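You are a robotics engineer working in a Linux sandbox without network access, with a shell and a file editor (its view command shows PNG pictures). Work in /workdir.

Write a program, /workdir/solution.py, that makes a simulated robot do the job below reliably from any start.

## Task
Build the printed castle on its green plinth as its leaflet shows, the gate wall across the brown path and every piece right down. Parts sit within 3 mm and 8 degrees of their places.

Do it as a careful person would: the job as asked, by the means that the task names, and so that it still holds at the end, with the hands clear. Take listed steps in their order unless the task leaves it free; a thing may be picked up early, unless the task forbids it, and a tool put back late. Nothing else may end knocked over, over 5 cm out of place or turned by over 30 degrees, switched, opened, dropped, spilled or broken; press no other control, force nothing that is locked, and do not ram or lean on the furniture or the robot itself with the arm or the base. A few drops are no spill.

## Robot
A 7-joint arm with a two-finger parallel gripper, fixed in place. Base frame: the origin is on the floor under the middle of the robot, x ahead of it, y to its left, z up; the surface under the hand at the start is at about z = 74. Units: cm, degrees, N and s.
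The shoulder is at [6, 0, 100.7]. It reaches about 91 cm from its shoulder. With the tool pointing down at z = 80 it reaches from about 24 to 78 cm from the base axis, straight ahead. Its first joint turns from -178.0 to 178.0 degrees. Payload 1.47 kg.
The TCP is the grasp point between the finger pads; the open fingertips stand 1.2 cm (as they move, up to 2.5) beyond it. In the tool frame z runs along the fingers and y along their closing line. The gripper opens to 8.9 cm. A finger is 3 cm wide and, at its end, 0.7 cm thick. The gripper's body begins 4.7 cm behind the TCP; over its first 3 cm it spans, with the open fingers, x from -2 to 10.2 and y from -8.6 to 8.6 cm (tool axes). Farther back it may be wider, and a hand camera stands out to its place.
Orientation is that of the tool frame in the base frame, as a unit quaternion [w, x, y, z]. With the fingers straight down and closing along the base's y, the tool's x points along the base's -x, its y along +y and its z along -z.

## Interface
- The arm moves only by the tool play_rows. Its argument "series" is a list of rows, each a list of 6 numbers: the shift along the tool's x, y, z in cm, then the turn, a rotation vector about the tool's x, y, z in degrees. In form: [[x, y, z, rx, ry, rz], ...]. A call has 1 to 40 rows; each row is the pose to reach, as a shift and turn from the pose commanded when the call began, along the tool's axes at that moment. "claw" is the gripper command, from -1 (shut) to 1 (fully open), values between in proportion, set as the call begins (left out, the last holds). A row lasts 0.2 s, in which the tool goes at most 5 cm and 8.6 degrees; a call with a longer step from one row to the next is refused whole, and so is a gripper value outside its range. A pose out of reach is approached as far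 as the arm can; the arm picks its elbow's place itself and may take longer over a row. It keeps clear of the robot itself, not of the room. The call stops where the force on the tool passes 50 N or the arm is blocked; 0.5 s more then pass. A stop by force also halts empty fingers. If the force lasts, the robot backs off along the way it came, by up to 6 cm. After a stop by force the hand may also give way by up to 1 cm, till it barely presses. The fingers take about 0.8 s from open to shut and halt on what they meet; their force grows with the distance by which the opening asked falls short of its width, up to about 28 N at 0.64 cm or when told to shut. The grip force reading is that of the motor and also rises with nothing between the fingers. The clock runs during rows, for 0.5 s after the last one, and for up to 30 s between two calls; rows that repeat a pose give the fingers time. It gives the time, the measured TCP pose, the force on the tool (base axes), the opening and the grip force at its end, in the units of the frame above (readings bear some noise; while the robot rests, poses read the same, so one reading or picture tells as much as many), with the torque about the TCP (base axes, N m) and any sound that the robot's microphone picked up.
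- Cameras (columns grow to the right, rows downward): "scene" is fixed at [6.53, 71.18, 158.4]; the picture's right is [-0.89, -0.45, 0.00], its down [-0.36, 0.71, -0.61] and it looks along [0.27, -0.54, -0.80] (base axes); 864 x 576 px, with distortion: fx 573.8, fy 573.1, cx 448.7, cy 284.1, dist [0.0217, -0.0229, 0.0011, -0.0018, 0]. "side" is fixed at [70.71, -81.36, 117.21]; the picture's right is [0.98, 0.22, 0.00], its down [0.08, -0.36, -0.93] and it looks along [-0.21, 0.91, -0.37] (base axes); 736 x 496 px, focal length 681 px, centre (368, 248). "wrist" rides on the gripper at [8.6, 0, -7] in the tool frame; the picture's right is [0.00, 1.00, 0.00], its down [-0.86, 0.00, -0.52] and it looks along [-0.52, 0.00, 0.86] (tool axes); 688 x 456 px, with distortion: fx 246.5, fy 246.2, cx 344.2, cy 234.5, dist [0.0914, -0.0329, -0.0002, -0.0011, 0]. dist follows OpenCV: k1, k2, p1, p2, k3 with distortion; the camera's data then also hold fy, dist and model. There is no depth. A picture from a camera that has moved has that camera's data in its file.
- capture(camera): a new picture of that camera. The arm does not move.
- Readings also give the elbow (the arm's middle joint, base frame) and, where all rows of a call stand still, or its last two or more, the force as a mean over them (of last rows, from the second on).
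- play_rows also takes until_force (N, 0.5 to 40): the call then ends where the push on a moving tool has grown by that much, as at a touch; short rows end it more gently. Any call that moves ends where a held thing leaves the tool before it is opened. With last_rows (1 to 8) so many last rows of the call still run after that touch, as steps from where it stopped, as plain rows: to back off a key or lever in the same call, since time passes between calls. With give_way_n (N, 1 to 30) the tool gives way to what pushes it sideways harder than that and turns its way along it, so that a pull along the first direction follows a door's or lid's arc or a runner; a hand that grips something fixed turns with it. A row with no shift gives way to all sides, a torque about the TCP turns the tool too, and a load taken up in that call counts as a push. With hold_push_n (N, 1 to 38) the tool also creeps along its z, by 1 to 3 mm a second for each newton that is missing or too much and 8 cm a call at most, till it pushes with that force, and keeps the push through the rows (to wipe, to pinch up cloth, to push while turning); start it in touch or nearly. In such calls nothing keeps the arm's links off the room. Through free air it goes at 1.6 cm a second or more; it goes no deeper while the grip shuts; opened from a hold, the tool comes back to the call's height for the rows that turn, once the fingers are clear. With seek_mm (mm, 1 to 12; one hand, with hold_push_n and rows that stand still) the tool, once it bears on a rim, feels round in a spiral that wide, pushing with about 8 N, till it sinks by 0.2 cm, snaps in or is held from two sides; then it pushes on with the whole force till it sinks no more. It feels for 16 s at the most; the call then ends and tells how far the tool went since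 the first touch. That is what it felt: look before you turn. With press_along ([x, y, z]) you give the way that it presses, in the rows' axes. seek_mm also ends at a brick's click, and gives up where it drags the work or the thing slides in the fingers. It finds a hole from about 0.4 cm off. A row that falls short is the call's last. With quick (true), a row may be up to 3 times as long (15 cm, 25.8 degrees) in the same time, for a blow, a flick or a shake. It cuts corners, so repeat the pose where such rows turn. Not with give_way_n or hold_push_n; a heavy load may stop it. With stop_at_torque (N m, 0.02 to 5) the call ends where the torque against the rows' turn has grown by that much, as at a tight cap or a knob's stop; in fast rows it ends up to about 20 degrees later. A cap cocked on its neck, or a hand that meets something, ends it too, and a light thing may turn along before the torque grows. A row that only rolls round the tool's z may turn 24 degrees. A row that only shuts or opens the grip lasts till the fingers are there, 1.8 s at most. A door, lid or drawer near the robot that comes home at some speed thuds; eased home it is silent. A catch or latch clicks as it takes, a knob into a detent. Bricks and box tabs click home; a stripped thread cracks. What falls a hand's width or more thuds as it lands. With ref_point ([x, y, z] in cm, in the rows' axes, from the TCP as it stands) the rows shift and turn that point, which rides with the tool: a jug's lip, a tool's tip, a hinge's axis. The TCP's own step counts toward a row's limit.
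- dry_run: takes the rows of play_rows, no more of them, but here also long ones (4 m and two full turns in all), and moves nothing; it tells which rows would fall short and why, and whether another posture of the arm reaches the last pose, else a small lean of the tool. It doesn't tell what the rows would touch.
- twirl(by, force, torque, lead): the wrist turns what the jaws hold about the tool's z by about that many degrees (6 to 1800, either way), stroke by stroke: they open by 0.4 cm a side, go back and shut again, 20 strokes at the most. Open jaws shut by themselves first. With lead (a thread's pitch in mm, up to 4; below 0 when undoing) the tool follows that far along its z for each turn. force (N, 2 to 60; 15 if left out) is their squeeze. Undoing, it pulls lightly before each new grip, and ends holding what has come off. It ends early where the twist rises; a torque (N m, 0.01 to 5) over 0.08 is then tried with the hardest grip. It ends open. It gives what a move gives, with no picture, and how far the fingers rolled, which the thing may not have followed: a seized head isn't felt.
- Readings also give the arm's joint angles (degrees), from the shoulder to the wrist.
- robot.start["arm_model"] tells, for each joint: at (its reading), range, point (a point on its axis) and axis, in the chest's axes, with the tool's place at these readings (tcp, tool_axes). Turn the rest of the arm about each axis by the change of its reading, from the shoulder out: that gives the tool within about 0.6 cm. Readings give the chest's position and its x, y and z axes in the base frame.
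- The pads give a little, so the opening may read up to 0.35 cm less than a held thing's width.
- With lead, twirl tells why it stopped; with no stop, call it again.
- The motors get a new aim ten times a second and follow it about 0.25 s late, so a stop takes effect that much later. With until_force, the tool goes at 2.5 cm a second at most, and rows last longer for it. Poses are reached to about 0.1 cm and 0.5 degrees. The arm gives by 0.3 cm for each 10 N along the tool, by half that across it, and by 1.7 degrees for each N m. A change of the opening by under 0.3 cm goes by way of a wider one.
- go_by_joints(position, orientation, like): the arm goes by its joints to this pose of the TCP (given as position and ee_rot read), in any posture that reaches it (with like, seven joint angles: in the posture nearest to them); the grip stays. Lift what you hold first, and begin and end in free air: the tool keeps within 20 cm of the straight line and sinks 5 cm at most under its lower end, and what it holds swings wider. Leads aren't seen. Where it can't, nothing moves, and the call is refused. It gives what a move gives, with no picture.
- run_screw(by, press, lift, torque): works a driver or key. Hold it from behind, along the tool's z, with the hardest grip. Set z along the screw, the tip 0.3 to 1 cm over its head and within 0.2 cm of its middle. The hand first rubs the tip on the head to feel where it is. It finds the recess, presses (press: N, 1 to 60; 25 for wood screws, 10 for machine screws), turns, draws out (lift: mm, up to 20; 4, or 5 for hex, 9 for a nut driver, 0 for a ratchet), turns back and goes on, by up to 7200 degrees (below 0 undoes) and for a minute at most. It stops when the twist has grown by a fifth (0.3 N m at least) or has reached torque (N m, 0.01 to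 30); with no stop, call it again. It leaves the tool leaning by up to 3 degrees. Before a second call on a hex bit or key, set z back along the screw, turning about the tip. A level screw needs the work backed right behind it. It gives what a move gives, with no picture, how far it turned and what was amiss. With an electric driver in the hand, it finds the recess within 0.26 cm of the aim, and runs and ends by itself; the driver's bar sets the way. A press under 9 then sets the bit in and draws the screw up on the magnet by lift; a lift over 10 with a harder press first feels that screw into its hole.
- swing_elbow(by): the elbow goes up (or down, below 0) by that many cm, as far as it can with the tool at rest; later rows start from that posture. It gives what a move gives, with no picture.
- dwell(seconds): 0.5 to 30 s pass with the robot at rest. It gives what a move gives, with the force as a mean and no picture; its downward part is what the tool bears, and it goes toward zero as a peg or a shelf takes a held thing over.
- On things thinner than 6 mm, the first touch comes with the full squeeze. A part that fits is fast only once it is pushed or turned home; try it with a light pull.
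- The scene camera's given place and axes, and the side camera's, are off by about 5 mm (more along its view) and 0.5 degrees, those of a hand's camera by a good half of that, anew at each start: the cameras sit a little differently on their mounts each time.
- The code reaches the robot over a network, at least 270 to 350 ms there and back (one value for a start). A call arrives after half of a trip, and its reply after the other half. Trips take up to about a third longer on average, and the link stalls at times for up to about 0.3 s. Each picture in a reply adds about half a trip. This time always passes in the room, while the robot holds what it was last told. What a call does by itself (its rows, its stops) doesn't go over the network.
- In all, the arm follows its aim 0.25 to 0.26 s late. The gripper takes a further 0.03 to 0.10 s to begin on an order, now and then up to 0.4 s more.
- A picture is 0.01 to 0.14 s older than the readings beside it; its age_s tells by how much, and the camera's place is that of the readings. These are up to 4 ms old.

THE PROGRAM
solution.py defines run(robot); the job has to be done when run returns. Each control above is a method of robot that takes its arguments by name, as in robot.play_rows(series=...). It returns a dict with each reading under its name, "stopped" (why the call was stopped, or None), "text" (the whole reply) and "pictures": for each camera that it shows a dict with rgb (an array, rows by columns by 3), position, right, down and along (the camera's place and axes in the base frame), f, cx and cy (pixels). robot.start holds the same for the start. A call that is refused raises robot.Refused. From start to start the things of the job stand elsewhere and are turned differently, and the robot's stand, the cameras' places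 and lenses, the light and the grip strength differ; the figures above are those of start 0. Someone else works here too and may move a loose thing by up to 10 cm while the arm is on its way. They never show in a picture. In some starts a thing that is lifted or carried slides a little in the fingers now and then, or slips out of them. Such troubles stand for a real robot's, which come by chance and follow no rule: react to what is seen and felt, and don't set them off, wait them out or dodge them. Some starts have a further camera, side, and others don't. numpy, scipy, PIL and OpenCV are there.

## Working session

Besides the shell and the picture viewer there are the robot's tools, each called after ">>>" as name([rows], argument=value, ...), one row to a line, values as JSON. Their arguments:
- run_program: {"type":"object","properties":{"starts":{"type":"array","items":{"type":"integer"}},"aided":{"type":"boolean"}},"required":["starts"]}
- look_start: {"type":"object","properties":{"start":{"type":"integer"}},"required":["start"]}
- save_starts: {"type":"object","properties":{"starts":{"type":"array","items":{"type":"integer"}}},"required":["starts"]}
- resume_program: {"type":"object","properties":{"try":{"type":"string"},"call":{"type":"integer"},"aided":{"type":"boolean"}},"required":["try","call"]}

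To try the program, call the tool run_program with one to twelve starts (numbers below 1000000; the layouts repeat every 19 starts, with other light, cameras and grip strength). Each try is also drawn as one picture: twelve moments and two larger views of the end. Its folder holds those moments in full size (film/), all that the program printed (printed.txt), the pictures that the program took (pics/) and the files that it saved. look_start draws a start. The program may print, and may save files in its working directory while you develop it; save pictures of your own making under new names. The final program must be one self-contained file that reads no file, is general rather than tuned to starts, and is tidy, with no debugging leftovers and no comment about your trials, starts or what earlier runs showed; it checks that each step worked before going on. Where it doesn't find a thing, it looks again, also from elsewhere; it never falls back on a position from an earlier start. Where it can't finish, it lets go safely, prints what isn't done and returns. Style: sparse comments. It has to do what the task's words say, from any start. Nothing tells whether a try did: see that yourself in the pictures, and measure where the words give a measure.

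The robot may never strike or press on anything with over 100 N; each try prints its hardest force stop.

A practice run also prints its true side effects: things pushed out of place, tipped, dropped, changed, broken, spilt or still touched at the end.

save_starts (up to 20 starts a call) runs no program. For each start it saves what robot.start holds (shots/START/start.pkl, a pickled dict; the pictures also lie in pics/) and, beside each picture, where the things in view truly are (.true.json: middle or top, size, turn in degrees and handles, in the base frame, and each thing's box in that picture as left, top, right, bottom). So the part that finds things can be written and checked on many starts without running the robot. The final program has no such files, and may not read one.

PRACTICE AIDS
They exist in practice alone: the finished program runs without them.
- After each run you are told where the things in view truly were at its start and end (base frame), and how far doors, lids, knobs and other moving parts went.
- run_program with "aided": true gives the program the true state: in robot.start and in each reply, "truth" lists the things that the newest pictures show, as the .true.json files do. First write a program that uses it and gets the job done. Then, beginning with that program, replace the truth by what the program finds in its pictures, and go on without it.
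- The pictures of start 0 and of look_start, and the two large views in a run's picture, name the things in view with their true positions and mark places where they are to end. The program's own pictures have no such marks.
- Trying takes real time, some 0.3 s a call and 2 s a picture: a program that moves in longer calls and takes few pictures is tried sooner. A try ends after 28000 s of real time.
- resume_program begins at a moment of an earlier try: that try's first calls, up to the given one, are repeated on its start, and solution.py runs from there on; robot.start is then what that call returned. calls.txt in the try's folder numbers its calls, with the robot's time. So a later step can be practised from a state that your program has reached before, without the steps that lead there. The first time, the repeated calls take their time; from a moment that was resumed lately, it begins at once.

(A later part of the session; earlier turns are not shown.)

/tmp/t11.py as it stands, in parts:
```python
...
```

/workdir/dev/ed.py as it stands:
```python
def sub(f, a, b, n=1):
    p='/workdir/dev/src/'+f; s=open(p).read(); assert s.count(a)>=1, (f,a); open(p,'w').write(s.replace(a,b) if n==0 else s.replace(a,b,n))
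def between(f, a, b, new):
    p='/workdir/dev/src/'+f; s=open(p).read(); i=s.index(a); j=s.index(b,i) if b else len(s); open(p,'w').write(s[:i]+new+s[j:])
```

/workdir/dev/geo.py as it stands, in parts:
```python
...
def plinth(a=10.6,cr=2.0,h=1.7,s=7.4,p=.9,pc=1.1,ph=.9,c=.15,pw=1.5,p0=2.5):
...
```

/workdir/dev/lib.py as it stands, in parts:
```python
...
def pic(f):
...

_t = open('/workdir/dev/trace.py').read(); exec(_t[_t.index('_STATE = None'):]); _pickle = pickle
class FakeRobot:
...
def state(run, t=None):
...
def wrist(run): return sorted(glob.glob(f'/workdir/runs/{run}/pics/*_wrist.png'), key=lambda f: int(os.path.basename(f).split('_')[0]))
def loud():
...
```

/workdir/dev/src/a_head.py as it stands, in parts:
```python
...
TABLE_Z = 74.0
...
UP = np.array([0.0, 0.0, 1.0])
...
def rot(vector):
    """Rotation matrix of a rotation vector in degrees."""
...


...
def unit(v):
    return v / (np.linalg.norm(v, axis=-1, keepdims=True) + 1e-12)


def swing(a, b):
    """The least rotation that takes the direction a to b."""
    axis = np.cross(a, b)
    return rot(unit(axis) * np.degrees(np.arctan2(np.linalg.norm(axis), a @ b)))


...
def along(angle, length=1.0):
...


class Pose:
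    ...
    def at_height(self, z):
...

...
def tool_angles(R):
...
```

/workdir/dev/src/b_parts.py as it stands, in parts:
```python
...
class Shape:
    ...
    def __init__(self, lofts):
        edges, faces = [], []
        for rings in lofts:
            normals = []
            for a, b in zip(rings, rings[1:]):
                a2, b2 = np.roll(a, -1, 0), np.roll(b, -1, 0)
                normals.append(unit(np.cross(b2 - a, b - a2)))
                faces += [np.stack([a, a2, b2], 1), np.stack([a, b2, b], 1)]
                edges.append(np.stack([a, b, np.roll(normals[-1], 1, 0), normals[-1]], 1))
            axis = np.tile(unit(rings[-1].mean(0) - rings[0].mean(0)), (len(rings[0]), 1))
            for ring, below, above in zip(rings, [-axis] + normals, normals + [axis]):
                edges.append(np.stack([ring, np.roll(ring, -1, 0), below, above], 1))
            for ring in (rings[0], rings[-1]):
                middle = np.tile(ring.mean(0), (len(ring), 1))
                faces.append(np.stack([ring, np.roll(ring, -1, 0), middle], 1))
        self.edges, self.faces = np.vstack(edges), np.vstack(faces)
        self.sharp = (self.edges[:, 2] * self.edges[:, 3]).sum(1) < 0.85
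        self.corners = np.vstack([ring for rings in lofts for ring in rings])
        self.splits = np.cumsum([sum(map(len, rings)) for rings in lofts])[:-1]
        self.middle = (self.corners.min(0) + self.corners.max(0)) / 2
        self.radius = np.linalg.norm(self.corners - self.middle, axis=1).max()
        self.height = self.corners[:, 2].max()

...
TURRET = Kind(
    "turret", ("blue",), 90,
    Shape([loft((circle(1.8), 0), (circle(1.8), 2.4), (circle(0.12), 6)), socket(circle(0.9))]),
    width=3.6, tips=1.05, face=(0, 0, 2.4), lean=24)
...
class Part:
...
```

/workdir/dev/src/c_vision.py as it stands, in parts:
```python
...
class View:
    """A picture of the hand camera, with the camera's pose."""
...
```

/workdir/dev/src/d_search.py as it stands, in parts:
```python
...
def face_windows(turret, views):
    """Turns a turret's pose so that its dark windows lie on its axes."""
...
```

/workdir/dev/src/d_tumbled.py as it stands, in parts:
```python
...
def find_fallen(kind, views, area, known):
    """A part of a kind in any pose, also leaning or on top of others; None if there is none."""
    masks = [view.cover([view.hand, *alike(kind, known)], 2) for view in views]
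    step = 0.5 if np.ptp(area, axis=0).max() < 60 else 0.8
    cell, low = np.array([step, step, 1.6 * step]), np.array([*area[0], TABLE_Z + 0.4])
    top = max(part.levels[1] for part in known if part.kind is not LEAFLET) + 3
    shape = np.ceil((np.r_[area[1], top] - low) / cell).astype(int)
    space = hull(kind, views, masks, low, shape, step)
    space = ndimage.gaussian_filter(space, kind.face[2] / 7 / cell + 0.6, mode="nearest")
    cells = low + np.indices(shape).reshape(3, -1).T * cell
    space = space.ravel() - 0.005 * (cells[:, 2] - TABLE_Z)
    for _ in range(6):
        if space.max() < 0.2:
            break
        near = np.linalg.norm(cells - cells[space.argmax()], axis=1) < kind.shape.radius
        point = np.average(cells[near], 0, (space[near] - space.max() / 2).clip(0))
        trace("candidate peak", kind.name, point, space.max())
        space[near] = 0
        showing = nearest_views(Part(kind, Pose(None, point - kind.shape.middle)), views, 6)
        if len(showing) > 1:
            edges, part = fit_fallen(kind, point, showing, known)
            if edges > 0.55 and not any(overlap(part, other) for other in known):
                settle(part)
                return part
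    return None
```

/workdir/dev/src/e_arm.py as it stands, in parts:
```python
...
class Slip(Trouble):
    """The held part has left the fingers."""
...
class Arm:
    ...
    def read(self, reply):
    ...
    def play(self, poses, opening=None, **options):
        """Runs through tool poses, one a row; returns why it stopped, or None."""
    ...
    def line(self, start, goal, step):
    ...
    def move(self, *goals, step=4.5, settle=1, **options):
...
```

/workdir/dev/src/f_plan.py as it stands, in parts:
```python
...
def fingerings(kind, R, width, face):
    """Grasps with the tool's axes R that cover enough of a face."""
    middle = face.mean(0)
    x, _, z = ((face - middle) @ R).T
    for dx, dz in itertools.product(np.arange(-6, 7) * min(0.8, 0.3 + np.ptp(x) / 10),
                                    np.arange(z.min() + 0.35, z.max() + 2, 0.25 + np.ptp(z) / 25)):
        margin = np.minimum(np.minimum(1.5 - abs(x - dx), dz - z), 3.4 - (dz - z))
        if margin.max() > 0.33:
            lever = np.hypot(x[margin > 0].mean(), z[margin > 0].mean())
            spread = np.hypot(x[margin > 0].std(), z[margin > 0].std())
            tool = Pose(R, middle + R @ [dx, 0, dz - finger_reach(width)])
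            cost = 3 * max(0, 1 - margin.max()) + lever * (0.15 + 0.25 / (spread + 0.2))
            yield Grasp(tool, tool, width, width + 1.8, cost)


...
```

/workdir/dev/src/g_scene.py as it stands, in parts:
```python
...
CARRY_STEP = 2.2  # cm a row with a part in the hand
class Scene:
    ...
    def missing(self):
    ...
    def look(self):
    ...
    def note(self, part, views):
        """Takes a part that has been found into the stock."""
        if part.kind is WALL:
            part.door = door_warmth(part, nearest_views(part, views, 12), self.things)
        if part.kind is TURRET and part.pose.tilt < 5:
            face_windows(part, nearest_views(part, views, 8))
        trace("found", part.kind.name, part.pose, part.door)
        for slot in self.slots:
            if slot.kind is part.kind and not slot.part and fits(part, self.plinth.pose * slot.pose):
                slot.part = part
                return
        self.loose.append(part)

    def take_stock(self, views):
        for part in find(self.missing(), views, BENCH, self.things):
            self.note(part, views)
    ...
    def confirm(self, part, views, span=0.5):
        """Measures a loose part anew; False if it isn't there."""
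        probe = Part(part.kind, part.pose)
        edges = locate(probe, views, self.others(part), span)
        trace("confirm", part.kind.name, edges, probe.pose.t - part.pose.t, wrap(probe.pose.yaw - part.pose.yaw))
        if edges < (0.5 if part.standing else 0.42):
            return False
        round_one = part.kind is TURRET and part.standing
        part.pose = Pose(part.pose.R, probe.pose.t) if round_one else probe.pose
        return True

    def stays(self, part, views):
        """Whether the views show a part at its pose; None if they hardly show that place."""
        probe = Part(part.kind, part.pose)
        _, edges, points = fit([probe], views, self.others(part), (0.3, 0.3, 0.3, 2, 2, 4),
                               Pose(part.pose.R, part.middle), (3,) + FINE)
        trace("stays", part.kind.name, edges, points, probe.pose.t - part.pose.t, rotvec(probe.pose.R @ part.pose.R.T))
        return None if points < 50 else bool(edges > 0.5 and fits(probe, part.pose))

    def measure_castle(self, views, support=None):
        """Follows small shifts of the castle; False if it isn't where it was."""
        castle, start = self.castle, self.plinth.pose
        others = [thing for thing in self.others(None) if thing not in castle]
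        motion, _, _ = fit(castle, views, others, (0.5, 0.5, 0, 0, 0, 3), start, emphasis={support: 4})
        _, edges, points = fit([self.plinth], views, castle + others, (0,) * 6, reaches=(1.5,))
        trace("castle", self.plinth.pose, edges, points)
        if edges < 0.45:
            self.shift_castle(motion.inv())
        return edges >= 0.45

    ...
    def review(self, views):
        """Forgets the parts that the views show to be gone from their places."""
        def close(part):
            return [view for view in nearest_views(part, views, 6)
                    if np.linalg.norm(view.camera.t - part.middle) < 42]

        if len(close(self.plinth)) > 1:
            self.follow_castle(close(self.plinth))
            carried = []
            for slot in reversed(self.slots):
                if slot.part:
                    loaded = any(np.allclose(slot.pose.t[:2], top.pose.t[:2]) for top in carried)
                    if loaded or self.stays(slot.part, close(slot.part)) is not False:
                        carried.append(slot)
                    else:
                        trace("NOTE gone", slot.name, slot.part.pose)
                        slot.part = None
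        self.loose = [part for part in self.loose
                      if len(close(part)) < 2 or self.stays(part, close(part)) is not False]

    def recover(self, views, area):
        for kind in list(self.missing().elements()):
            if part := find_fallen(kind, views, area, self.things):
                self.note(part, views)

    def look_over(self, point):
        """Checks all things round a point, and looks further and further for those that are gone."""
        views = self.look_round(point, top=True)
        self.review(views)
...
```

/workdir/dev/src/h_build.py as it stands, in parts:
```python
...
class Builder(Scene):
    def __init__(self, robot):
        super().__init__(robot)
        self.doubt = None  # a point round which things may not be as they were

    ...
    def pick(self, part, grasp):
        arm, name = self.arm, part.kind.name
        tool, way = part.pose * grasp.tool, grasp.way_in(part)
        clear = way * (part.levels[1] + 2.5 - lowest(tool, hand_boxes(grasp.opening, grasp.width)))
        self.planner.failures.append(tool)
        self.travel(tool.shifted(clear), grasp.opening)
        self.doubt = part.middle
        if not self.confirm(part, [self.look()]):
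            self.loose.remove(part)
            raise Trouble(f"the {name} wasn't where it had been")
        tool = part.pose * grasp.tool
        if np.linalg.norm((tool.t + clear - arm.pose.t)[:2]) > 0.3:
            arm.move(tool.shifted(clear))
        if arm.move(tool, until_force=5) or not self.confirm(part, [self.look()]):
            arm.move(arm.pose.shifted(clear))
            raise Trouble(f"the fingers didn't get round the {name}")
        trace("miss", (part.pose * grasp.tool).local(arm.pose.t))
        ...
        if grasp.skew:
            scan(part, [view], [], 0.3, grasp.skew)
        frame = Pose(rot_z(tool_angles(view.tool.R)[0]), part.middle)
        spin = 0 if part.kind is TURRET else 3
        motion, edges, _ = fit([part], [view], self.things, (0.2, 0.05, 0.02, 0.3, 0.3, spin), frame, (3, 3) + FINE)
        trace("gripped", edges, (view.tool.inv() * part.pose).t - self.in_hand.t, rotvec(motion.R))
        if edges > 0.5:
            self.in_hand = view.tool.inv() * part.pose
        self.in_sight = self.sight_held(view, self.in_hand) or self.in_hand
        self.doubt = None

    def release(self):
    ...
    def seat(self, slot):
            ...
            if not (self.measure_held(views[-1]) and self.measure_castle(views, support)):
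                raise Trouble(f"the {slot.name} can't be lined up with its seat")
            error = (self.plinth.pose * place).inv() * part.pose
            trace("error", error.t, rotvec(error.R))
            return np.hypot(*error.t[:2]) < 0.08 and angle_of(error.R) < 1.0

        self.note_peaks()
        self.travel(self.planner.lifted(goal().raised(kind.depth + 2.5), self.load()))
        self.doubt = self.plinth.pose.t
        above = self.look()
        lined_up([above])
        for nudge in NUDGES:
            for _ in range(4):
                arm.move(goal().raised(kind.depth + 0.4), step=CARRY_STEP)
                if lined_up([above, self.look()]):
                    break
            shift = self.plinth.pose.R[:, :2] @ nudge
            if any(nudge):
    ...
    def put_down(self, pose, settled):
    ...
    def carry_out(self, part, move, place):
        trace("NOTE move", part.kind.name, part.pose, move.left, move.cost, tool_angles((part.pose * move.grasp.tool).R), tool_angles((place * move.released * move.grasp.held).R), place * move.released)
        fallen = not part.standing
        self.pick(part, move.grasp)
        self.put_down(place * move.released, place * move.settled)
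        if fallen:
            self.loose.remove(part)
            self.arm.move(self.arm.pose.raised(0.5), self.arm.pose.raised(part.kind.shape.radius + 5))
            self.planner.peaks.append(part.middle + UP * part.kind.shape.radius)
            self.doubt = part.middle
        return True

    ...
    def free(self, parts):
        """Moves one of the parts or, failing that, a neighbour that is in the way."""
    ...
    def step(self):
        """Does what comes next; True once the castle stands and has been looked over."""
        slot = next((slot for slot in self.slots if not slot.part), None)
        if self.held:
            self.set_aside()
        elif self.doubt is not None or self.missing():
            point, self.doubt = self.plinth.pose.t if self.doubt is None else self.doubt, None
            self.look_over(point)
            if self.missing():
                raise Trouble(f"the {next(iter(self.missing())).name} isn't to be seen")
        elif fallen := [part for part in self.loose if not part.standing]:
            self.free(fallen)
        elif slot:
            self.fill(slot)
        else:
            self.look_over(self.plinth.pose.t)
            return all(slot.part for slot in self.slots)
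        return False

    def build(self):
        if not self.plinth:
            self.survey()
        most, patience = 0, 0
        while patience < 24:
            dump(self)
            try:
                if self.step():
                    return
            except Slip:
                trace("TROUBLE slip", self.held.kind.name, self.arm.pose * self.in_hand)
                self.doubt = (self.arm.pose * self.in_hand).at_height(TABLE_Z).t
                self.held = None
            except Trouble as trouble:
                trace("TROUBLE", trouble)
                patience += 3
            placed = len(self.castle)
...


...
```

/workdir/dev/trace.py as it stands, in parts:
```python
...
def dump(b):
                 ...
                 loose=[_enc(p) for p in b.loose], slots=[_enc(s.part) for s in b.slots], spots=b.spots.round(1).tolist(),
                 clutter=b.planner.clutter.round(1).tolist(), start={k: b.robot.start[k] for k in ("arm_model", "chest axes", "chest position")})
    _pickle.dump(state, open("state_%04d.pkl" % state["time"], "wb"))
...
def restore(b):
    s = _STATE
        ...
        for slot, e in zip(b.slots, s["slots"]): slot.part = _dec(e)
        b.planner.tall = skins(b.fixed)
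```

```bash
cd /workdir; python3 - <<'E'
exec(open('/workdir/dev/ed.py').read())
sub('a_head.py','''    axis = np.cross(a, b)
''','''    axis = np.cross(a, b) + [1e-9, 0, 0]
''')
sub('a_head.py','(np.linalg.norm(v, axis=-1, keepdims=True) + 1e-12)','np.maximum(np.linalg.norm(v, axis=-1, keepdims=True), 1e-12)')
sub('f_plan.py','cost = 3 * max(0, 1 - margin.max()) +','cost = 8 * max(0, 1 - margin.max()) ** 2 +')
sub('h_build.py','self.doubt = None  # a point round which things may not be as they were','self.doubts = []  # points round which things may not be as they were')
sub('h_build.py','''        self.doubt = part.middle
        if not self.confirm''','''        self.doubts.append(part.middle)
        if not self.confirm''')
sub('h_build.py','''or self.in_hand
        self.doubt = None''','''or self.in_hand
        self.doubts.pop()''')
sub('h_build.py','self.doubt = self.plinth.pose.t\n','self.doubts.append(self.plinth.pose.t)\n')
sub('h_build.py','''[self.look()]):
            self.doubt = None''','''[self.look()]):
            self.doubts.pop()''')
between('h_build.py','''        fallen = not part.standing''','''        return True

    def set_aside''','''        standing = part.standing
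        self.pick(part, move.grasp)
        self.put_down(place * move.released, place * move.settled)
        if standing:
            self.doubts.pop()
''')
sub('h_build.py','''        self.loose.append(part)
        self.release()
''','''        self.loose.append(part)
        self.doubts.append(part.middle)
        self.release()
''')
sub('h_build.py','''        elif self.doubt is not None or self.missing():
            point, self.doubt = self.plinth.pose.t if self.doubt is None else self.doubt, None
            self.look_over(point)
            if self.missing():
''','''        elif self.doubts or self.missing():
            point = self.doubts[-1] if self.doubts else self.plinth.pose.t
            self.doubts = [other for other in self.doubts if np.linalg.norm((other - point)[:2]) > 12]
            self.look_over(np.r_[point[:2], TABLE_Z + 2])
            if self.missing():
''')
sub('h_build.py','self.doubt = (self.arm.pose * self.in_hand).at_height(TABLE_Z).t','self.doubts.append(self.arm.pose.t)')
sub('g_scene.py','''                        slot.part = None
        self.loose = [part for part in self.loose
                      if len(close(part)) < 2 or self.stays(part, close(part)) is not False]
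''','''                        slot.part = None
            slot = next((slot for slot in self.slots if not slot.part), None)
            if slot and self.missing()[slot.kind]:
                part = Part(slot.kind, self.plinth.pose * slot.pose)
                if self.stays(part, close(part)):  # it has dropped onto its seat
                    self.note(part, views)
        self.loose = [part for part in self.loose
                      if len(close(part)) < 2 or self.stays(part, close(part)) is not False]
        for part in self.loose:
            if part.kind is TURRET and part.standing and len(close(part)) > 2:
                face_windows(part, close(part))
''')
s=open('/workdir/dev/trace.py').read()
s=s.replace('clutter=b.planner','doubts=[np.array(d).tolist() for d in b.doubts], clutter=b.planner').replace("        b.planner.tall =","        b.doubts = [np.array(d) for d in s.get('doubts', [])]\n        b.planner.tall =")
open('/workdir/dev/trace.py','w').write(s)
E
cat > dev/drop.py <<'E'


_P = 0.4
_move = Arm.move
def _dropping(self, *goals, step=4.5, **options):
    if not hasattr(self, "rng"):
        self.rng = np.random.default_rng(int(abs(sum(self.robot.start["joint angles"])) * 1000) + _SEED); self.calm = 0
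    if self.holding and step == CARRY_STEP and len(goals) > 3:
        self.calm -= 1
        if self.calm < 0 and self.rng.random() < _P:
            self.calm = 2
            poses = [self.pose]
            for goal in goals:
                poses += self.line(poses[-1], goal, step)
            k = self.rng.integers(min(8, len(poses) - 1), len(poses))
            self.play(poses[1:k + 1])
            if self.rng.random() < 0.6:
                turn = rot(along(self.rng.uniform(0, 360), self.rng.uniform(5, 25)))
                _move(self, Pose(turn @ self.pose.R, self.pose.t + UP))
            self.holding = 0.0
            self.play([self.pose] * 5, min(self.opening + 3, 8.87))
            trace("NOTE dev drop", k, len(poses))
            raise Slip("dev")
    return _move(self, *goals, step=step, **options)
Arm.move = _dropping
_SEED = 0
E
OMP_NUM_THREADS=1 python3 /tmp/t11.py | grep -A3 "0, -1\|flag"; cat > /tmp/t12.py <<'E'
exec(open('/workdir/dev/lib.py').read())
b=state('011_start0')
views=[View(pic(f),8.87,b.mount) for f in wrist('011_start0')[-3:]]
loud()
_tr=trace
def trace(*a):
    if not a[0].startswith('candidate'): _tr(*a)
t=time.time()
b.review(views)
b.recover(views,np.array([51,29.5])+np.array([[-22],[22]]))
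print(time.time()-t, b.missing())
def co(part,move,place):
    print(part.pose.t, move.left, move.cost, tool_angles((part.pose * move.grasp.tool).R), tool_angles((place * move.released * move.grasp.held).R), place.t, move.released.tilt); return True
b.carry_out=co
b.free([p for p in b.loose if not p.standing])
print(time.time()-t)
E
OMP_NUM_THREADS=1 python3 /tmp/t12.py
```

```text
tower (0, 0, -1) 14640 2.8s Counter({2: 12588, 1: 2052})
     1 cost 2.1 g 1.4 pick -50 place 40 tilt 90 drop 0.00 [-0.85  0.    4.21]
     2 cost 0.0 g 0.0 pick -2 place -2 tilt 180 drop 0.00 [-0.38  0.    5.11]
wall (0, 1, 0) 690 0.3s Counter({2: 528, 1: 162})
--
wall (0, 0, -1) 4444 0.8s Counter({2: 3192, 1: 1252})
     1 cost 2.0 g 1.1 pick 46 place -44 tilt 90 drop 0.00 [1.29 0.   3.45]
     2 cost 0.0 g 0.0 pick -10 place -10 tilt 180 drop 0.00 [-0.3   0.    3.91]
keep (1, 0, 0) 7472 1.1s Counter({2: 2766, 1: 2766, 0: 1940})
--
keep (0, 0, -1) 8684 1.6s Counter({2: 6944, 1: 1740})
     1 cost 2.1 g 0.9 pick -42 place 48 tilt 90 drop 0.00 [-0.95  0.    4.36]
     2 cost 0.0 g 0.0 pick -2 place -2 tilt 180 drop 0.00 [-0.06  0.    4.95]
battlement (0, 0, -1) 3408 1.2s Counter({2: 3252, 0: 156})
     0 cost 6.4 g 0.9 pick -42 place 62 tilt 76 drop 0.00 [-0.92  0.    1.03]
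     2 cost 0.0 g 0.0 pick -2 place -2 tilt 180 drop 0.00 [-0.33  0.    1.84]
battlement (1, 0, 0) 7585 1.2s Counter({0: 5817, 2: 1768})
--
storey (0, 0, -1) 5524 1.1s Counter({2: 4532, 1: 992})
     1 cost 2.2 g 0.9 pick -42 place 48 tilt 90 drop 0.00 [-0.86  0.    2.86]
     2 cost 0.0 g 0.0 pick -2 place -2 tilt 180 drop 0.00 [-0.06  0.    3.54]
roof (0.85, 0, -0.53) 3040 0.5s Counter({2: 1804, 0: 1236})
--
flag (-0.34, 0.94, 0) 311 0.4s Counter({2: 148, 1: 148, 0: 15})
     0 cost 6.7 g 5.4 pick 62 place -28 tilt 0 drop 0.36 [-0.23  0.64  0.49]
     1 cost 1.3 g 1.3 pick -2 place -2 tilt 90 drop 0.00 [ 0.2  -0.54  0.78]
     2 cost 1.3 g 1.3 pick -2 place -2 tilt 90 drop 0.00 [ 0.2  -0.54  0.78]
    castle <52.70 18.69 74.00 yaw -44.9 tilt 0.0> 0.52 359
    stays battlement 0.56 1179 [-0.03, 0.02, 0.03] [0.81, -0.09, -0.02]
    stays keep 0.80 453 [-0.06, 0.01, 0.04] [0.16, 0.22, 0.19]
    stays wall 0.82 332 [-0.01, 0.03, -0.01] [0.53, 0.03, -0.19]
    stays wall 0.76 374 [0.1, -0.01, 0.04] [-0.24, 0.03, -0.17]
    stays wall 0.82 789 [0.0, 0.11, 0.06] [-0.03, 0.09, 0.25]
    stays wall 0.68 860 [0.09, -0.02, 0.05] [0.28, -0.1, -0.01]
    stays tower 0.00 0 [0.0, -0.0, 0.0] [-0.0, -0.0, 0.0]
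    stays tower 0.70 787 [0.0, -0.02, 0.05] [-0.08, 0.0, 0.28]
    stays tower 0.68 695 [-0.01, 0.02, 0.04] [0.03, -0.05, -0.69]
    stays battlement 0.20 1134 [-0.0, 0.01, 0.05] [0.08, 0.12, -0.1]
    stays turret 0.94 178 [-0.06, -0.06, -0.0] [-0.18, 0.15, -0.13]
    found battlement <50.17 39.34 76.30 yaw -14.3 tilt 180.0> 0.00
6.254195690155029 Counter()
[50.17 39.34 76.3 ] 0 7.530898660056583 (-44.33996654121208, 61.99999995996083) (80.0, -42.00000000000001) [41.7 37.1 74. ] 76.0
9.07441258430481
```

```bash
cd /workdir; python3 - <<'E'
exec(open('/workdir/dev/ed.py').read())
sub('b_parts.py','''        self.sharp = (self.edges[:, 2] * self.edges[:, 3]).sum(1) < 0.85
''','''        long = np.linalg.norm(self.edges[:, 0] - self.edges[:, 1], axis=1) > 1.5
        self.sharp = (self.edges[:, 2] * self.edges[:, 3]).sum(1) < np.where(long, 0.86, 0.75)
''')
sub('g_scene.py','bool(edges > 0.5 and fits','bool(edges > 0.42 and fits')
sub('g_scene.py','edges < 0.45:','edges < 0.33:')
sub('g_scene.py','edges >= 0.45','edges >= 0.33')
sub('d_tumbled.py','edges > 0.55','edges > 0.5')
E
OMP_NUM_THREADS=1 python3 /tmp/t12.py | grep -v "wall\|tower"; dev/mk.sh dev/drop.py
```

```text
    castle <52.70 18.69 74.00 yaw -44.9 tilt 0.0> 0.51 359
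    stays battlement 0.57 1152 [-0.03, 0.02, 0.04] [0.84, -0.02, -0.01]
    stays keep 0.79 453 [-0.06, 0.01, 0.04] [0.17, 0.23, 0.19]
    stays battlement 0.19 1102 [-0.0, 0.01, 0.05] [0.27, 0.21, -0.07]
    stays turret 0.94 178 [-0.06, -0.06, -0.0] [-0.18, 0.15, -0.13]
    found battlement <50.17 39.34 76.30 yaw 8.6 tilt 180.0> 0.00
3.817708969116211 Counter()
[50.17 39.34 76.3 ] 0 7.530898660056583 (-51.36977056428796, 61.99999995524138) (80.0, -42.0) [41.7 37.1 74. ] 76.0
6.771082162857056
2035 solution.py
```

>>> run_program(starts=[0,1,2,5,8,9,10,11], aided=true)

```text
start 0: the program ran to its end; ended at 835 s after 444 calls; force stops 0; side effects: none; picture: runs/012_start0/film.png
truly, at the start (base frame, cm): castle plinth middle [52.7, 18.7, 75.3], turned -45.0 degrees; round tower middle [57.8, 33.9, 77.9], turned -142.0 degrees; tower battlement middle [31.3, 44.1, 75.2], turned -144.0 degrees; pointed turret middle [33.2, 22.5, 77.0], turned 98.0 degrees; round tower middle [36.4, 10.1, 77.9], turned -122.0 degrees; tower battlement middle [27.2, 30.8, 75.2], turned 112.0 degrees; pointed turret middle [15.8, 31.5, 77.0], turned 42.0 degrees; round tower middle [39.7, 48.3, 77.9], turned -69.0 degrees; tower battlement middle [36.0, 34.4, 75.2], turned 120.0 degrees; pointed turret middle [19.4, 47.3, 77.0], turned -81.0 degrees; round tower middle [48.6, 41.0, 77.9], turned -91.0 degrees; tower battlement middle [32.8, 56.2, 75.2], turned -174.0 degrees; pointed turret middle [8.7, 37.2, 77.0], turned -121.0 degrees; plain wall middle [64.4, -8.7, 76.6], turned 127.0 degrees; plain wall middle [68.6, -2.7, 76.6], turned 124.0 degrees; plain wall middle [74.9, 12.0, 76.6], turned 79.0 degrees
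truly, at the end (base frame, cm): castle plinth middle [52.7, 18.7, 75.3], turned -45.0 degrees; round tower middle [63.3, 18.7, 79.5], turned -135.0 degrees; tower battlement middle [31.3, 44.1, 75.2], turned -144.0 degrees; pointed turret middle [33.2, 22.5, 77.0], turned 98.0 degrees; round tower middle [52.7, 29.4, 79.5], turned -45.0 degrees; tower battlement middle [27.2, 30.8, 75.2], turned 112.0 degrees; pointed turret middle [15.8, 31.5, 77.0], turned 42.0 degrees; round tower middle [42.1, 18.8, 79.5], turned -45.0 degrees; tower battlement middle [64.3, 24.4, 76.0], turned -124.0 degrees; pointed turret middle [19.4, 47.3, 77.0], turned -81.0 degrees; round tower middle [52.7, 8.1, 79.5], turned 135.0 degrees; tower battlement middle [32.8, 56.2, 75.2], turned -174.0 degrees; pointed turret middle [8.7, 37.2, 77.0], turned -121.0 degrees; plain wall middle [47.5, 24.1, 78.2], turned -135.0 degrees; plain wall middle [58.0, 24.0, 78.2], turned 135.0 degrees; plain wall middle [58.1, 13.4, 78.2], turned 45.0 degrees
Not done: no progress

start 1: the program ran to its end; ended at 460 s after 241 calls; force stops 0; side effects: none; picture: runs/012_start1/film.png
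truly, at the start (base frame, cm): castle plinth middle [55.5, 1.0, 75.3], turned -90.0 degrees; round tower middle [38.2, 24.8, 77.9], turned 103.0 degrees; tower battlement middle [37.6, 4.6, 75.2], turned 148.0 degrees; pointed turret middle [75.2, 43.3, 77.0], turned 179.0 degrees; round tower middle [36.6, 39.9, 77.9], turned -117.0 degrees; tower battlement middle [59.6, 29.4, 75.2], turned 136.0 degrees; pointed turret middle [68.5, 46.1, 77.0], turned 1.0 degrees; round tower middle [61.4, 20.8, 77.9], turned -93.0 degrees; tower battlement middle [60.7, 46.6, 75.2], turned 10.0 degrees; pointed turret middle [46.4, 18.4, 77.0], turned 151.0 degrees; round tower middle [80.0, 35.5, 77.9], turned -29.0 degrees; tower battlement middle [77.3, 22.6, 75.2], turned 141.0 degrees; pointed turret middle [47.4, 25.3, 77.0], turned 147.0 degrees; plain wall middle [52.0, -20.0, 76.6], turned 77.0 degrees; plain wall middle [59.7, -26.1, 76.6], turned -92.0 degrees; plain wall middle [70.0, -15.2, 76.6], turned -150.0 degrees
truly, at the end (base frame, cm): castle plinth middle [55.5, 1.0, 75.3], turned -90.0 degrees; round tower middle [63.0, 8.5, 79.5], turned 0.0 degrees; tower battlement middle [37.6, 4.6, 75.2], turned 148.0 degrees; pointed turret middle [75.2, 43.3, 77.0], turned 179.0 degrees; round tower middle [48.0, 8.5, 79.5], turned -90.0 degrees; tower battlement middle [59.6, 29.4, 75.2], turned 136.0 degrees; pointed turret middle [68.5, 46.1, 77.0], turned 1.0 degrees; round tower middle [63.0, -6.5, 79.5], turned -90.0 degrees; tower battlement middle [60.7, 46.6, 75.2], turned 10.0 degrees; pointed turret middle [46.4, 18.4, 77.0], turned 151.0 degrees; round tower middle [48.0, -6.4, 79.5], turned 0.0 degrees; tower battlement middle [77.3, 22.6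, 75.2], turned 141.0 degrees; pointed turret middle [47.4, 25.3, 77.0], turned 147.0 degrees; plain wall middle [60.5, -1.9, 76.3], turned -154.0 degrees; plain wall middle [59.7, -26.1, 76.6], turned -92.0 degrees; plain wall middle [70.0, -15.2, 76.6], turned -150.0 degrees
Not done: no progress

start 2: the program ran to its end; ended at 1936 s after 1002 calls; force stops 0; side effects: none; picture: runs/012_start2/film.png
truly, at the start (base frame, cm): castle plinth middle [52.5, 19.5, 75.3], turned -44.0 degrees; round tower middle [45.5, 3.9, 77.9], turned 124.0 degrees; tower battlement middle [21.6, 24.1, 75.2], turned -171.0 degrees; pointed turret middle [29.8, 50.7, 77.0], turned 46.0 degrees; round tower middle [32.6, 22.8, 77.9], turned -111.0 degrees; tower battlement middle [11.7, 38.3, 75.2], turned -7.0 degrees; pointed turret middle [47.3, 36.1, 77.0], turned 16.0 degrees; round tower middle [16.7, 47.0, 77.9], turned -157.0 degrees; tower battlement middle [43.5, 46.9, 75.2], turned 16.0 degrees; pointed turret middle [52.1, 61.9, 77.0], turned 13.0 degrees; round tower middle [56.9, 36.0, 77.9], turned -136.0 degrees; tower battlement middle [39.2, 33.2, 75.2], turned -58.0 degrees; pointed turret middle [45.3, 56.5, 77.0], turned -45.0 degrees; plain wall middle [64.0, -0.5, 76.6], turned -22.0 degrees; plain wall middle [67.9, 6.7, 76.6], turned -40.0 degrees; plain wall middle [78.7, 9.6, 76.6], turned -126.0 degrees
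truly, at the end (base frame, cm): castle plinth middle [52.5, 19.5, 75.3], turned -44.0 degrees; round tower middle [63.1, 19.7, 79.5], turned 135.0 degrees; tower battlement middle [41.9, 19.4, 83.8], turned -179.0 degrees; pointed turret middle [41.9, 19.4, 87.1], turned 46.0 degrees; round tower middle [41.9, 19.4, 79.5], turned 46.0 degrees; tower battlement middle [52.7, 9.0, 83.8], turned -180.0 degrees; pointed turret middle [63.1, 19.8, 87.1], turned -48.0 degrees; round tower middle [52.7, 8.9, 79.5], turned 136.0 degrees; tower battlement middle [52.3, 30.2, 83.8], turned 1.0 degrees; pointed turret middle [52.7, 9.0, 87.1], turned 46.0 degrees; round tower middle [52.3, 30.1, 79.5], turned -45.0 degrees; tower battlement middle [63.1, 19.8, 83.8], turned -89.0 degrees; pointed turret middle [52.3, 30.2, 87.1], turned -46.0 degrees; plain wall middle [47.1, 24.8, 78.2], turned 46.0 degrees; plain wall middle [57.6, 25.0, 78.2], turned -44.0 degrees; plain wall middle [57.8, 14.3, 78.2], turned -134.0 degrees

start 5: the program ran to its end; ended at 907 s after 470 calls; force stops 0; side effects: none; picture: runs/012_start5/film.png
truly, at the start (base frame, cm): castle plinth middle [55.5, 1.0, 75.3], turned -90.0 degrees; round tower middle [45.6, 41.2, 77.9], turned -178.0 degrees; tower battlement middle [38.5, 26.9, 75.2], turned -91.0 degrees; pointed turret middle [39.0, 43.6, 77.0], turned 63.0 degrees; round tower middle [46.2, 21.6, 77.9], turned -96.0 degrees; tower battlement middle [59.4, 26.5, 75.2], turned -89.0 degrees; pointed turret middle [60.9, 19.0, 77.0], turned 69.0 degrees; round tower middle [64.0, 40.0, 77.9], turned 133.0 degrees; tower battlement middle [38.3, 16.0, 75.2], turned -168.0 degrees; pointed turret middle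 [54.4, 16.8, 77.0], turned 140.0 degrees; round tower middle [68.3, 19.1, 77.9], turned 172.0 degrees; tower battlement middle [80.5, 29.2, 75.2], turned 22.0 degrees; pointed turret middle [70.2, 29.9, 77.0], turned -67.0 degrees; plain wall middle [43.7, -28.3, 76.6], turned -4.0 degrees; plain wall middle [50.4, -14.3, 76.6], turned 26.0 degrees; plain wall middle [69.8, -16.8, 76.6], turned -114.0 degrees
truly, at the end (base frame, cm): castle plinth middle [55.5, 1.0, 75.3], turned -90.0 degrees; round tower middle [48.0, -6.5, 79.5], turned 89.0 degrees; tower battlement middle [48.1, 8.5, 83.8], turned -135.0 degrees; pointed turret middle [39.0, 43.6, 77.0], turned 63.0 degrees; round tower middle [63.0, -6.5, 79.5], turned -90.0 degrees; tower battlement middle [63.0, 8.4, 83.8], turned -180.0 degrees; pointed turret middle [60.9, 19.0, 77.0], turned 69.0 degrees; round tower middle [63.0, 8.5, 79.5], turned 90.0 degrees; tower battlement middle [63.1, -6.5, 83.8], turned 180.0 degrees; pointed turret middle [54.4, 16.8, 77.0], turned 140.0 degrees; round tower middle [48.0, 8.6, 79.5], turned -90.0 degrees; tower battlement middle [80.5, 29.2, 75.2], turned 22.0 degrees; pointed turret middle [70.2, 29.9, 77.0], turned -67.0 degrees; plain wall middle [55.6, 8.5, 78.2], turned 0.0 degrees; plain wall middle [55.6, -6.5, 78.2], turned 180.0 degrees; plain wall middle [63.1, 1.0, 78.2], turned -90.0 degrees
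Not done: no progress

start 8: the program ran to its end; ended at 973 s after 490 calls; force stops 0; side effects: none; picture: runs/012_start8/film.png
truly, at the start (base frame, cm): castle plinth middle [41.1, 34.5, 75.3], turned -39.0 degrees; round tower middle [16.5, 38.2, 77.9], turned 118.0 degrees; tower battlement middle [11.8, 44.3, 75.2], turned -45.0 degrees; pointed turret middle [1.5, 47.3, 77.0], turned 161.0 degrees; round tower middle [34.4, 71.8, 77.9], turned -103.0 degrees; tower battlement middle [9.2, 52.4, 75.2], turned 150.0 degrees; pointed turret middle [6.6, 62.3, 77.0], turned -69.0 degrees; round tower middle [17.9, 68.8, 77.9], turned -124.0 degrees; tower battlement middle [24.2, 43.6, 75.2], turned -32.0 degrees; pointed turret middle [29.4, 23.4, 77.0], turned -86.0 degrees; round tower middle [31.6, 50.4, 77.9], turned 69.0 degrees; tower battlement middle [26.8, 56.1, 75.2], turned -51.0 degrees; pointed turret middle [17.6, 59.5, 77.0], turned -158.0 degrees; plain wall middle [56.9, 20.9, 76.6], turned -37.0 degrees; plain wall middle [61.2, 5.6, 76.6], turned -121.0 degrees; plain wall middle [61.4, 25.4, 76.6], turned 155.0 degrees
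truly, at the end (base frame, cm): castle plinth middle [41.1, 34.5, 75.3], turned -39.0 degrees; round tower middle [51.6, 35.6, 79.5], turned -129.0 degrees; tower battlement middle [11.8, 44.3, 75.2], turned -45.0 degrees; pointed turret middle [1.5, 47.3, 77.0], turned 161.0 degrees; round tower middle [42.2, 23.9, 79.5], turned -129.0 degrees; tower battlement middle [9.2, 52.4, 75.2], turned 150.0 degrees; pointed turret middle [6.6, 62.3, 77.0], turned -69.0 degrees; round tower middle [40.0, 45.0, 79.5], turned -130.0 degrees; tower battlement middle [24.2, 43.6, 75.2], turned -32.0 degrees; pointed turret middle [29.4, 23.4, 77.0], turned -86.0 degrees; round tower middle [30.5, 33.4, 79.5], turned -129.0 degrees; tower battlement middle [26.8, 56.1, 75.2], turned -51.0 degrees; pointed turret middle [17.6, 59.5, 77.0], turned -158.0 degrees; plain wall middle [16.6, 74.9, 76.6], turned 60.0 degrees; plain wall middle [51.8, 25.3, 74.7], turned -124.0 degrees; plain wall middle [45.8, 40.2, 78.2], turned 141.0 degrees
Not done: no progress

start 9: the program ran to its end; ended at 1588 s after 825 calls; force stops 0; side effects: none; picture: runs/012_start9/film.png
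truly, at the start (base frame, cm): castle plinth middle [49.1, 29.3, 75.3], turned -45.0 degrees; round tower middle [25.4, 31.4, 77.9], turned 86.0 degrees; tower battlement middle [4.8, 51.9, 75.2], turned 99.0 degrees; pointed turret middle [32.0, 25.8, 77.0], turned -168.0 degrees; round tower middle [40.5, 55.1, 77.9], turned -103.0 degrees; tower battlement middle [28.0, 62.4, 75.2], turned -145.0 degrees; pointed turret middle [48.0, 65.0, 77.0], turned -85.0 degrees; round tower middle [15.4, 42.1, 77.9], turned -2.0 degrees; tower battlement middle [35.5, 48.3, 75.2], turned -38.0 degrees; pointed turret middle [19.0, 49.8, 77.0], turned -56.0 degrees; round tower middle [60.0, 44.3, 77.9], turned 176.0 degrees; tower battlement middle [27.6, 42.2, 75.2], turned 58.0 degrees; pointed turret middle [35.3, 37.8, 77.0], turned -66.0 degrees; plain wall middle [57.4, 0.7, 76.6], turned -111.0 degrees; plain wall middle [61.0, 13.0, 76.6], turned -69.0 degrees; plain wall middle [71.5, 22.2, 76.6], turned -100.0 degrees
truly, at the end (base frame, cm): castle plinth middle [49.1, 29.3, 75.3], turned -45.0 degrees; round tower middle [59.8, 29.3, 79.5], turned 45.0 degrees; tower battlement middle [49.2, 18.8, 83.8], turned 45.0 degrees; pointed turret middle [32.0, 25.8, 77.0], turned -168.0 degrees; round tower middle [49.2, 40.0, 79.5], turned -45.0 degrees; tower battlement middle [38.6, 29.4, 83.8], turned -180.0 degrees; pointed turret middle [48.0, 65.0, 77.0], turned -85.0 degrees; round tower middle [38.6, 29.4, 79.5], turned 45.0 degrees; tower battlement middle [59.8, 29.4, 83.8], turned -45.0 degrees; pointed turret middle [19.0, 49.8, 77.0], turned -56.0 degrees; round tower middle [49.2, 18.7, 79.5], turned 45.0 degrees; tower battlement middle [49.2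, 40.0, 83.8], turned 1.0 degrees; pointed turret middle [51.2, 34.2, 78.6], turned -106.0 degrees; plain wall middle [54.6, 24.1, 78.2], turned -135.0 degrees; plain wall middle [54.6, 34.6, 78.2], turned -45.0 degrees; plain wall middle [43.9, 34.7, 78.2], turned -135.0 degrees
Not done: no progress

start 10: the program ran to its end; ended at 2052 s after 1046 calls; force stops 0; side effects: none; picture: runs/012_start10/film.png
truly, at the start (base frame, cm): castle plinth middle [49.1, 29.3, 75.3], turned -45.0 degrees; round tower middle [35.5, 21.1, 77.9], turned 178.0 degrees; tower battlement middle [35.2, 56.1, 75.2], turned 20.0 degrees; pointed turret middle [48.7, 55.7, 77.0], turned -79.0 degrees; round tower middle [21.2, 36.7, 77.9], turned -94.0 degrees; tower battlement middle [28.9, 32.2, 75.2], turned 179.0 degrees; pointed turret middle [15.2, 41.3, 77.0], turned 166.0 degrees; round tower middle [64.2, 39.5, 77.9], turned -64.0 degrees; tower battlement middle [26.1, 62.2, 75.2], turned -47.0 degrees; pointed turret middle [55.3, 48.3, 77.0], turned -139.0 degrees; round tower middle [29.2, 46.7, 77.9], turned 4.0 degrees; tower battlement middle [46.3, 70.2, 75.2], turned -55.0 degrees; pointed turret middle [22.4, 56.0, 77.0], turned 122.0 degrees; plain wall middle [60.2, 10.5, 76.6], turned -34.0 degrees; plain wall middle [65.9, 15.1, 76.6], turned -20.0 degrees; plain wall middle [71.2, 20.2, 76.6], turned -55.0 degrees
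truly, at the end (base frame, cm): castle plinth middle [49.5, 29.0, 75.3], turned -45.0 degrees; round tower middle [49.4, 18.5, 79.5], turned 45.0 degrees; tower battlement middle [35.2, 56.1, 75.2], turned 20.0 degrees; pointed turret middle [48.7, 55.9, 77.0], turned -81.0 degrees; round tower middle [33.3, 72.9, 77.9], turned 34.0 degrees; tower battlement middle [28.8, 31.4, 75.2], turned -171.0 degrees; pointed turret middle [15.2, 41.3, 77.0], turned 166.0 degrees; round tower middle [75.6, 23.9, 77.9], turned 12.0 degrees; tower battlement middle [26.1, 62.2, 75.2], turned -47.0 degrees; pointed turret middle [57.1, 50.1, 77.0], turned -147.0 degrees; round tower middle [12.2, 52.0, 77.9], turned -166.0 degrees; tower battlement middle [46.3, 70.2, 75.2], turned -55.0 degrees; pointed turret middle [22.4, 56.0, 77.0], turned 122.0 degrees; plain wall middle [24.9, 45.6, 76.6], turned -180.0 degrees; plain wall middle [38.4, 41.0, 74.7], turned 41.0 degrees; plain wall middle [64.9, 16.0, 76.6], turned 100.0 degrees
Not done: no progress

start 11: the program ran to its end; ended at 2282 s after 1195 calls; force stops 0; side effects: none; picture: runs/012_start11/film.png
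truly, at the start (base frame, cm): castle plinth middle [50.2, 30.8, 75.3], turned -41.0 degrees; round tower middle [28.7, 32.4, 77.9], turned -164.0 degrees; tower battlement middle [46.3, 11.6, 75.2], turned 125.0 degrees; pointed turret middle [21.0, 44.6, 77.0], turned -27.0 degrees; round tower middle [33.9, 23.1, 77.9], turned -152.0 degrees; tower battlement middle [45.3, 54.5, 75.2], turned 39.0 degrees; pointed turret middle [34.7, 53.3, 77.0], turned -54.0 degrees; round tower middle [10.9, 40.8, 77.9], turned -49.0 degrees; tower battlement middle [25.4, 67.5, 75.2], turned -173.0 degrees; pointed turret middle [6.0, 48.7, 77.0], turned 93.0 degrees; round tower middle [31.6, 41.7, 77.9], turned -64.0 degrees; tower battlement middle [22.3, 36.5, 75.2], turned -135.0 degrees; pointed turret middle [27.5, 47.5, 77.0], turned 122.0 degrees; plain wall middle [57.5, 11.2, 76.6], turned -38.0 degrees; plain wall middle [66.6, 13.4, 76.6], turned -71.0 degrees; plain wall middle [69.6, 25.0, 76.6], turned -1.0 degrees
truly, at the end (base frame, cm): castle plinth middle [50.2, 30.8, 75.3], turned -41.0 degrees; round tower middle [60.8, 31.4, 79.5], turned -132.0 degrees; tower battlement middle [46.3, 11.6, 75.2], turned 125.0 degrees; pointed turret middle [21.0, 44.6, 77.0], turned -27.0 degrees; round tower middle [14.5, 58.2, 77.9], turned -120.0 degrees; tower battlement middle [45.3, 54.5, 75.2], turned 39.0 degrees; pointed turret middle [34.7, 53.3, 77.0], turned -54.0 degrees; round tower middle [8.7, 42.1, 76.2], turned -138.0 degrees; tower battlement middle [25.4, 67.5, 75.2], turned -173.0 degrees; pointed turret middle [1.1, 55.1, 77.0], turned 84.0 degrees; round tower middle [49.6, 41.3, 79.5], turned -131.0 degrees; tower battlement middle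 [22.3, 36.5, 75.2], turned -135.0 degrees; pointed turret middle [27.5, 47.5, 77.0], turned 122.0 degrees; plain wall middle [57.5, 11.2, 76.6], turned -38.0 degrees; plain wall middle [66.6, 13.4, 76.6], turned -71.0 degrees; plain wall middle [69.6, 25.0, 76.6], turned -1.0 degrees
Not done: no progress
```

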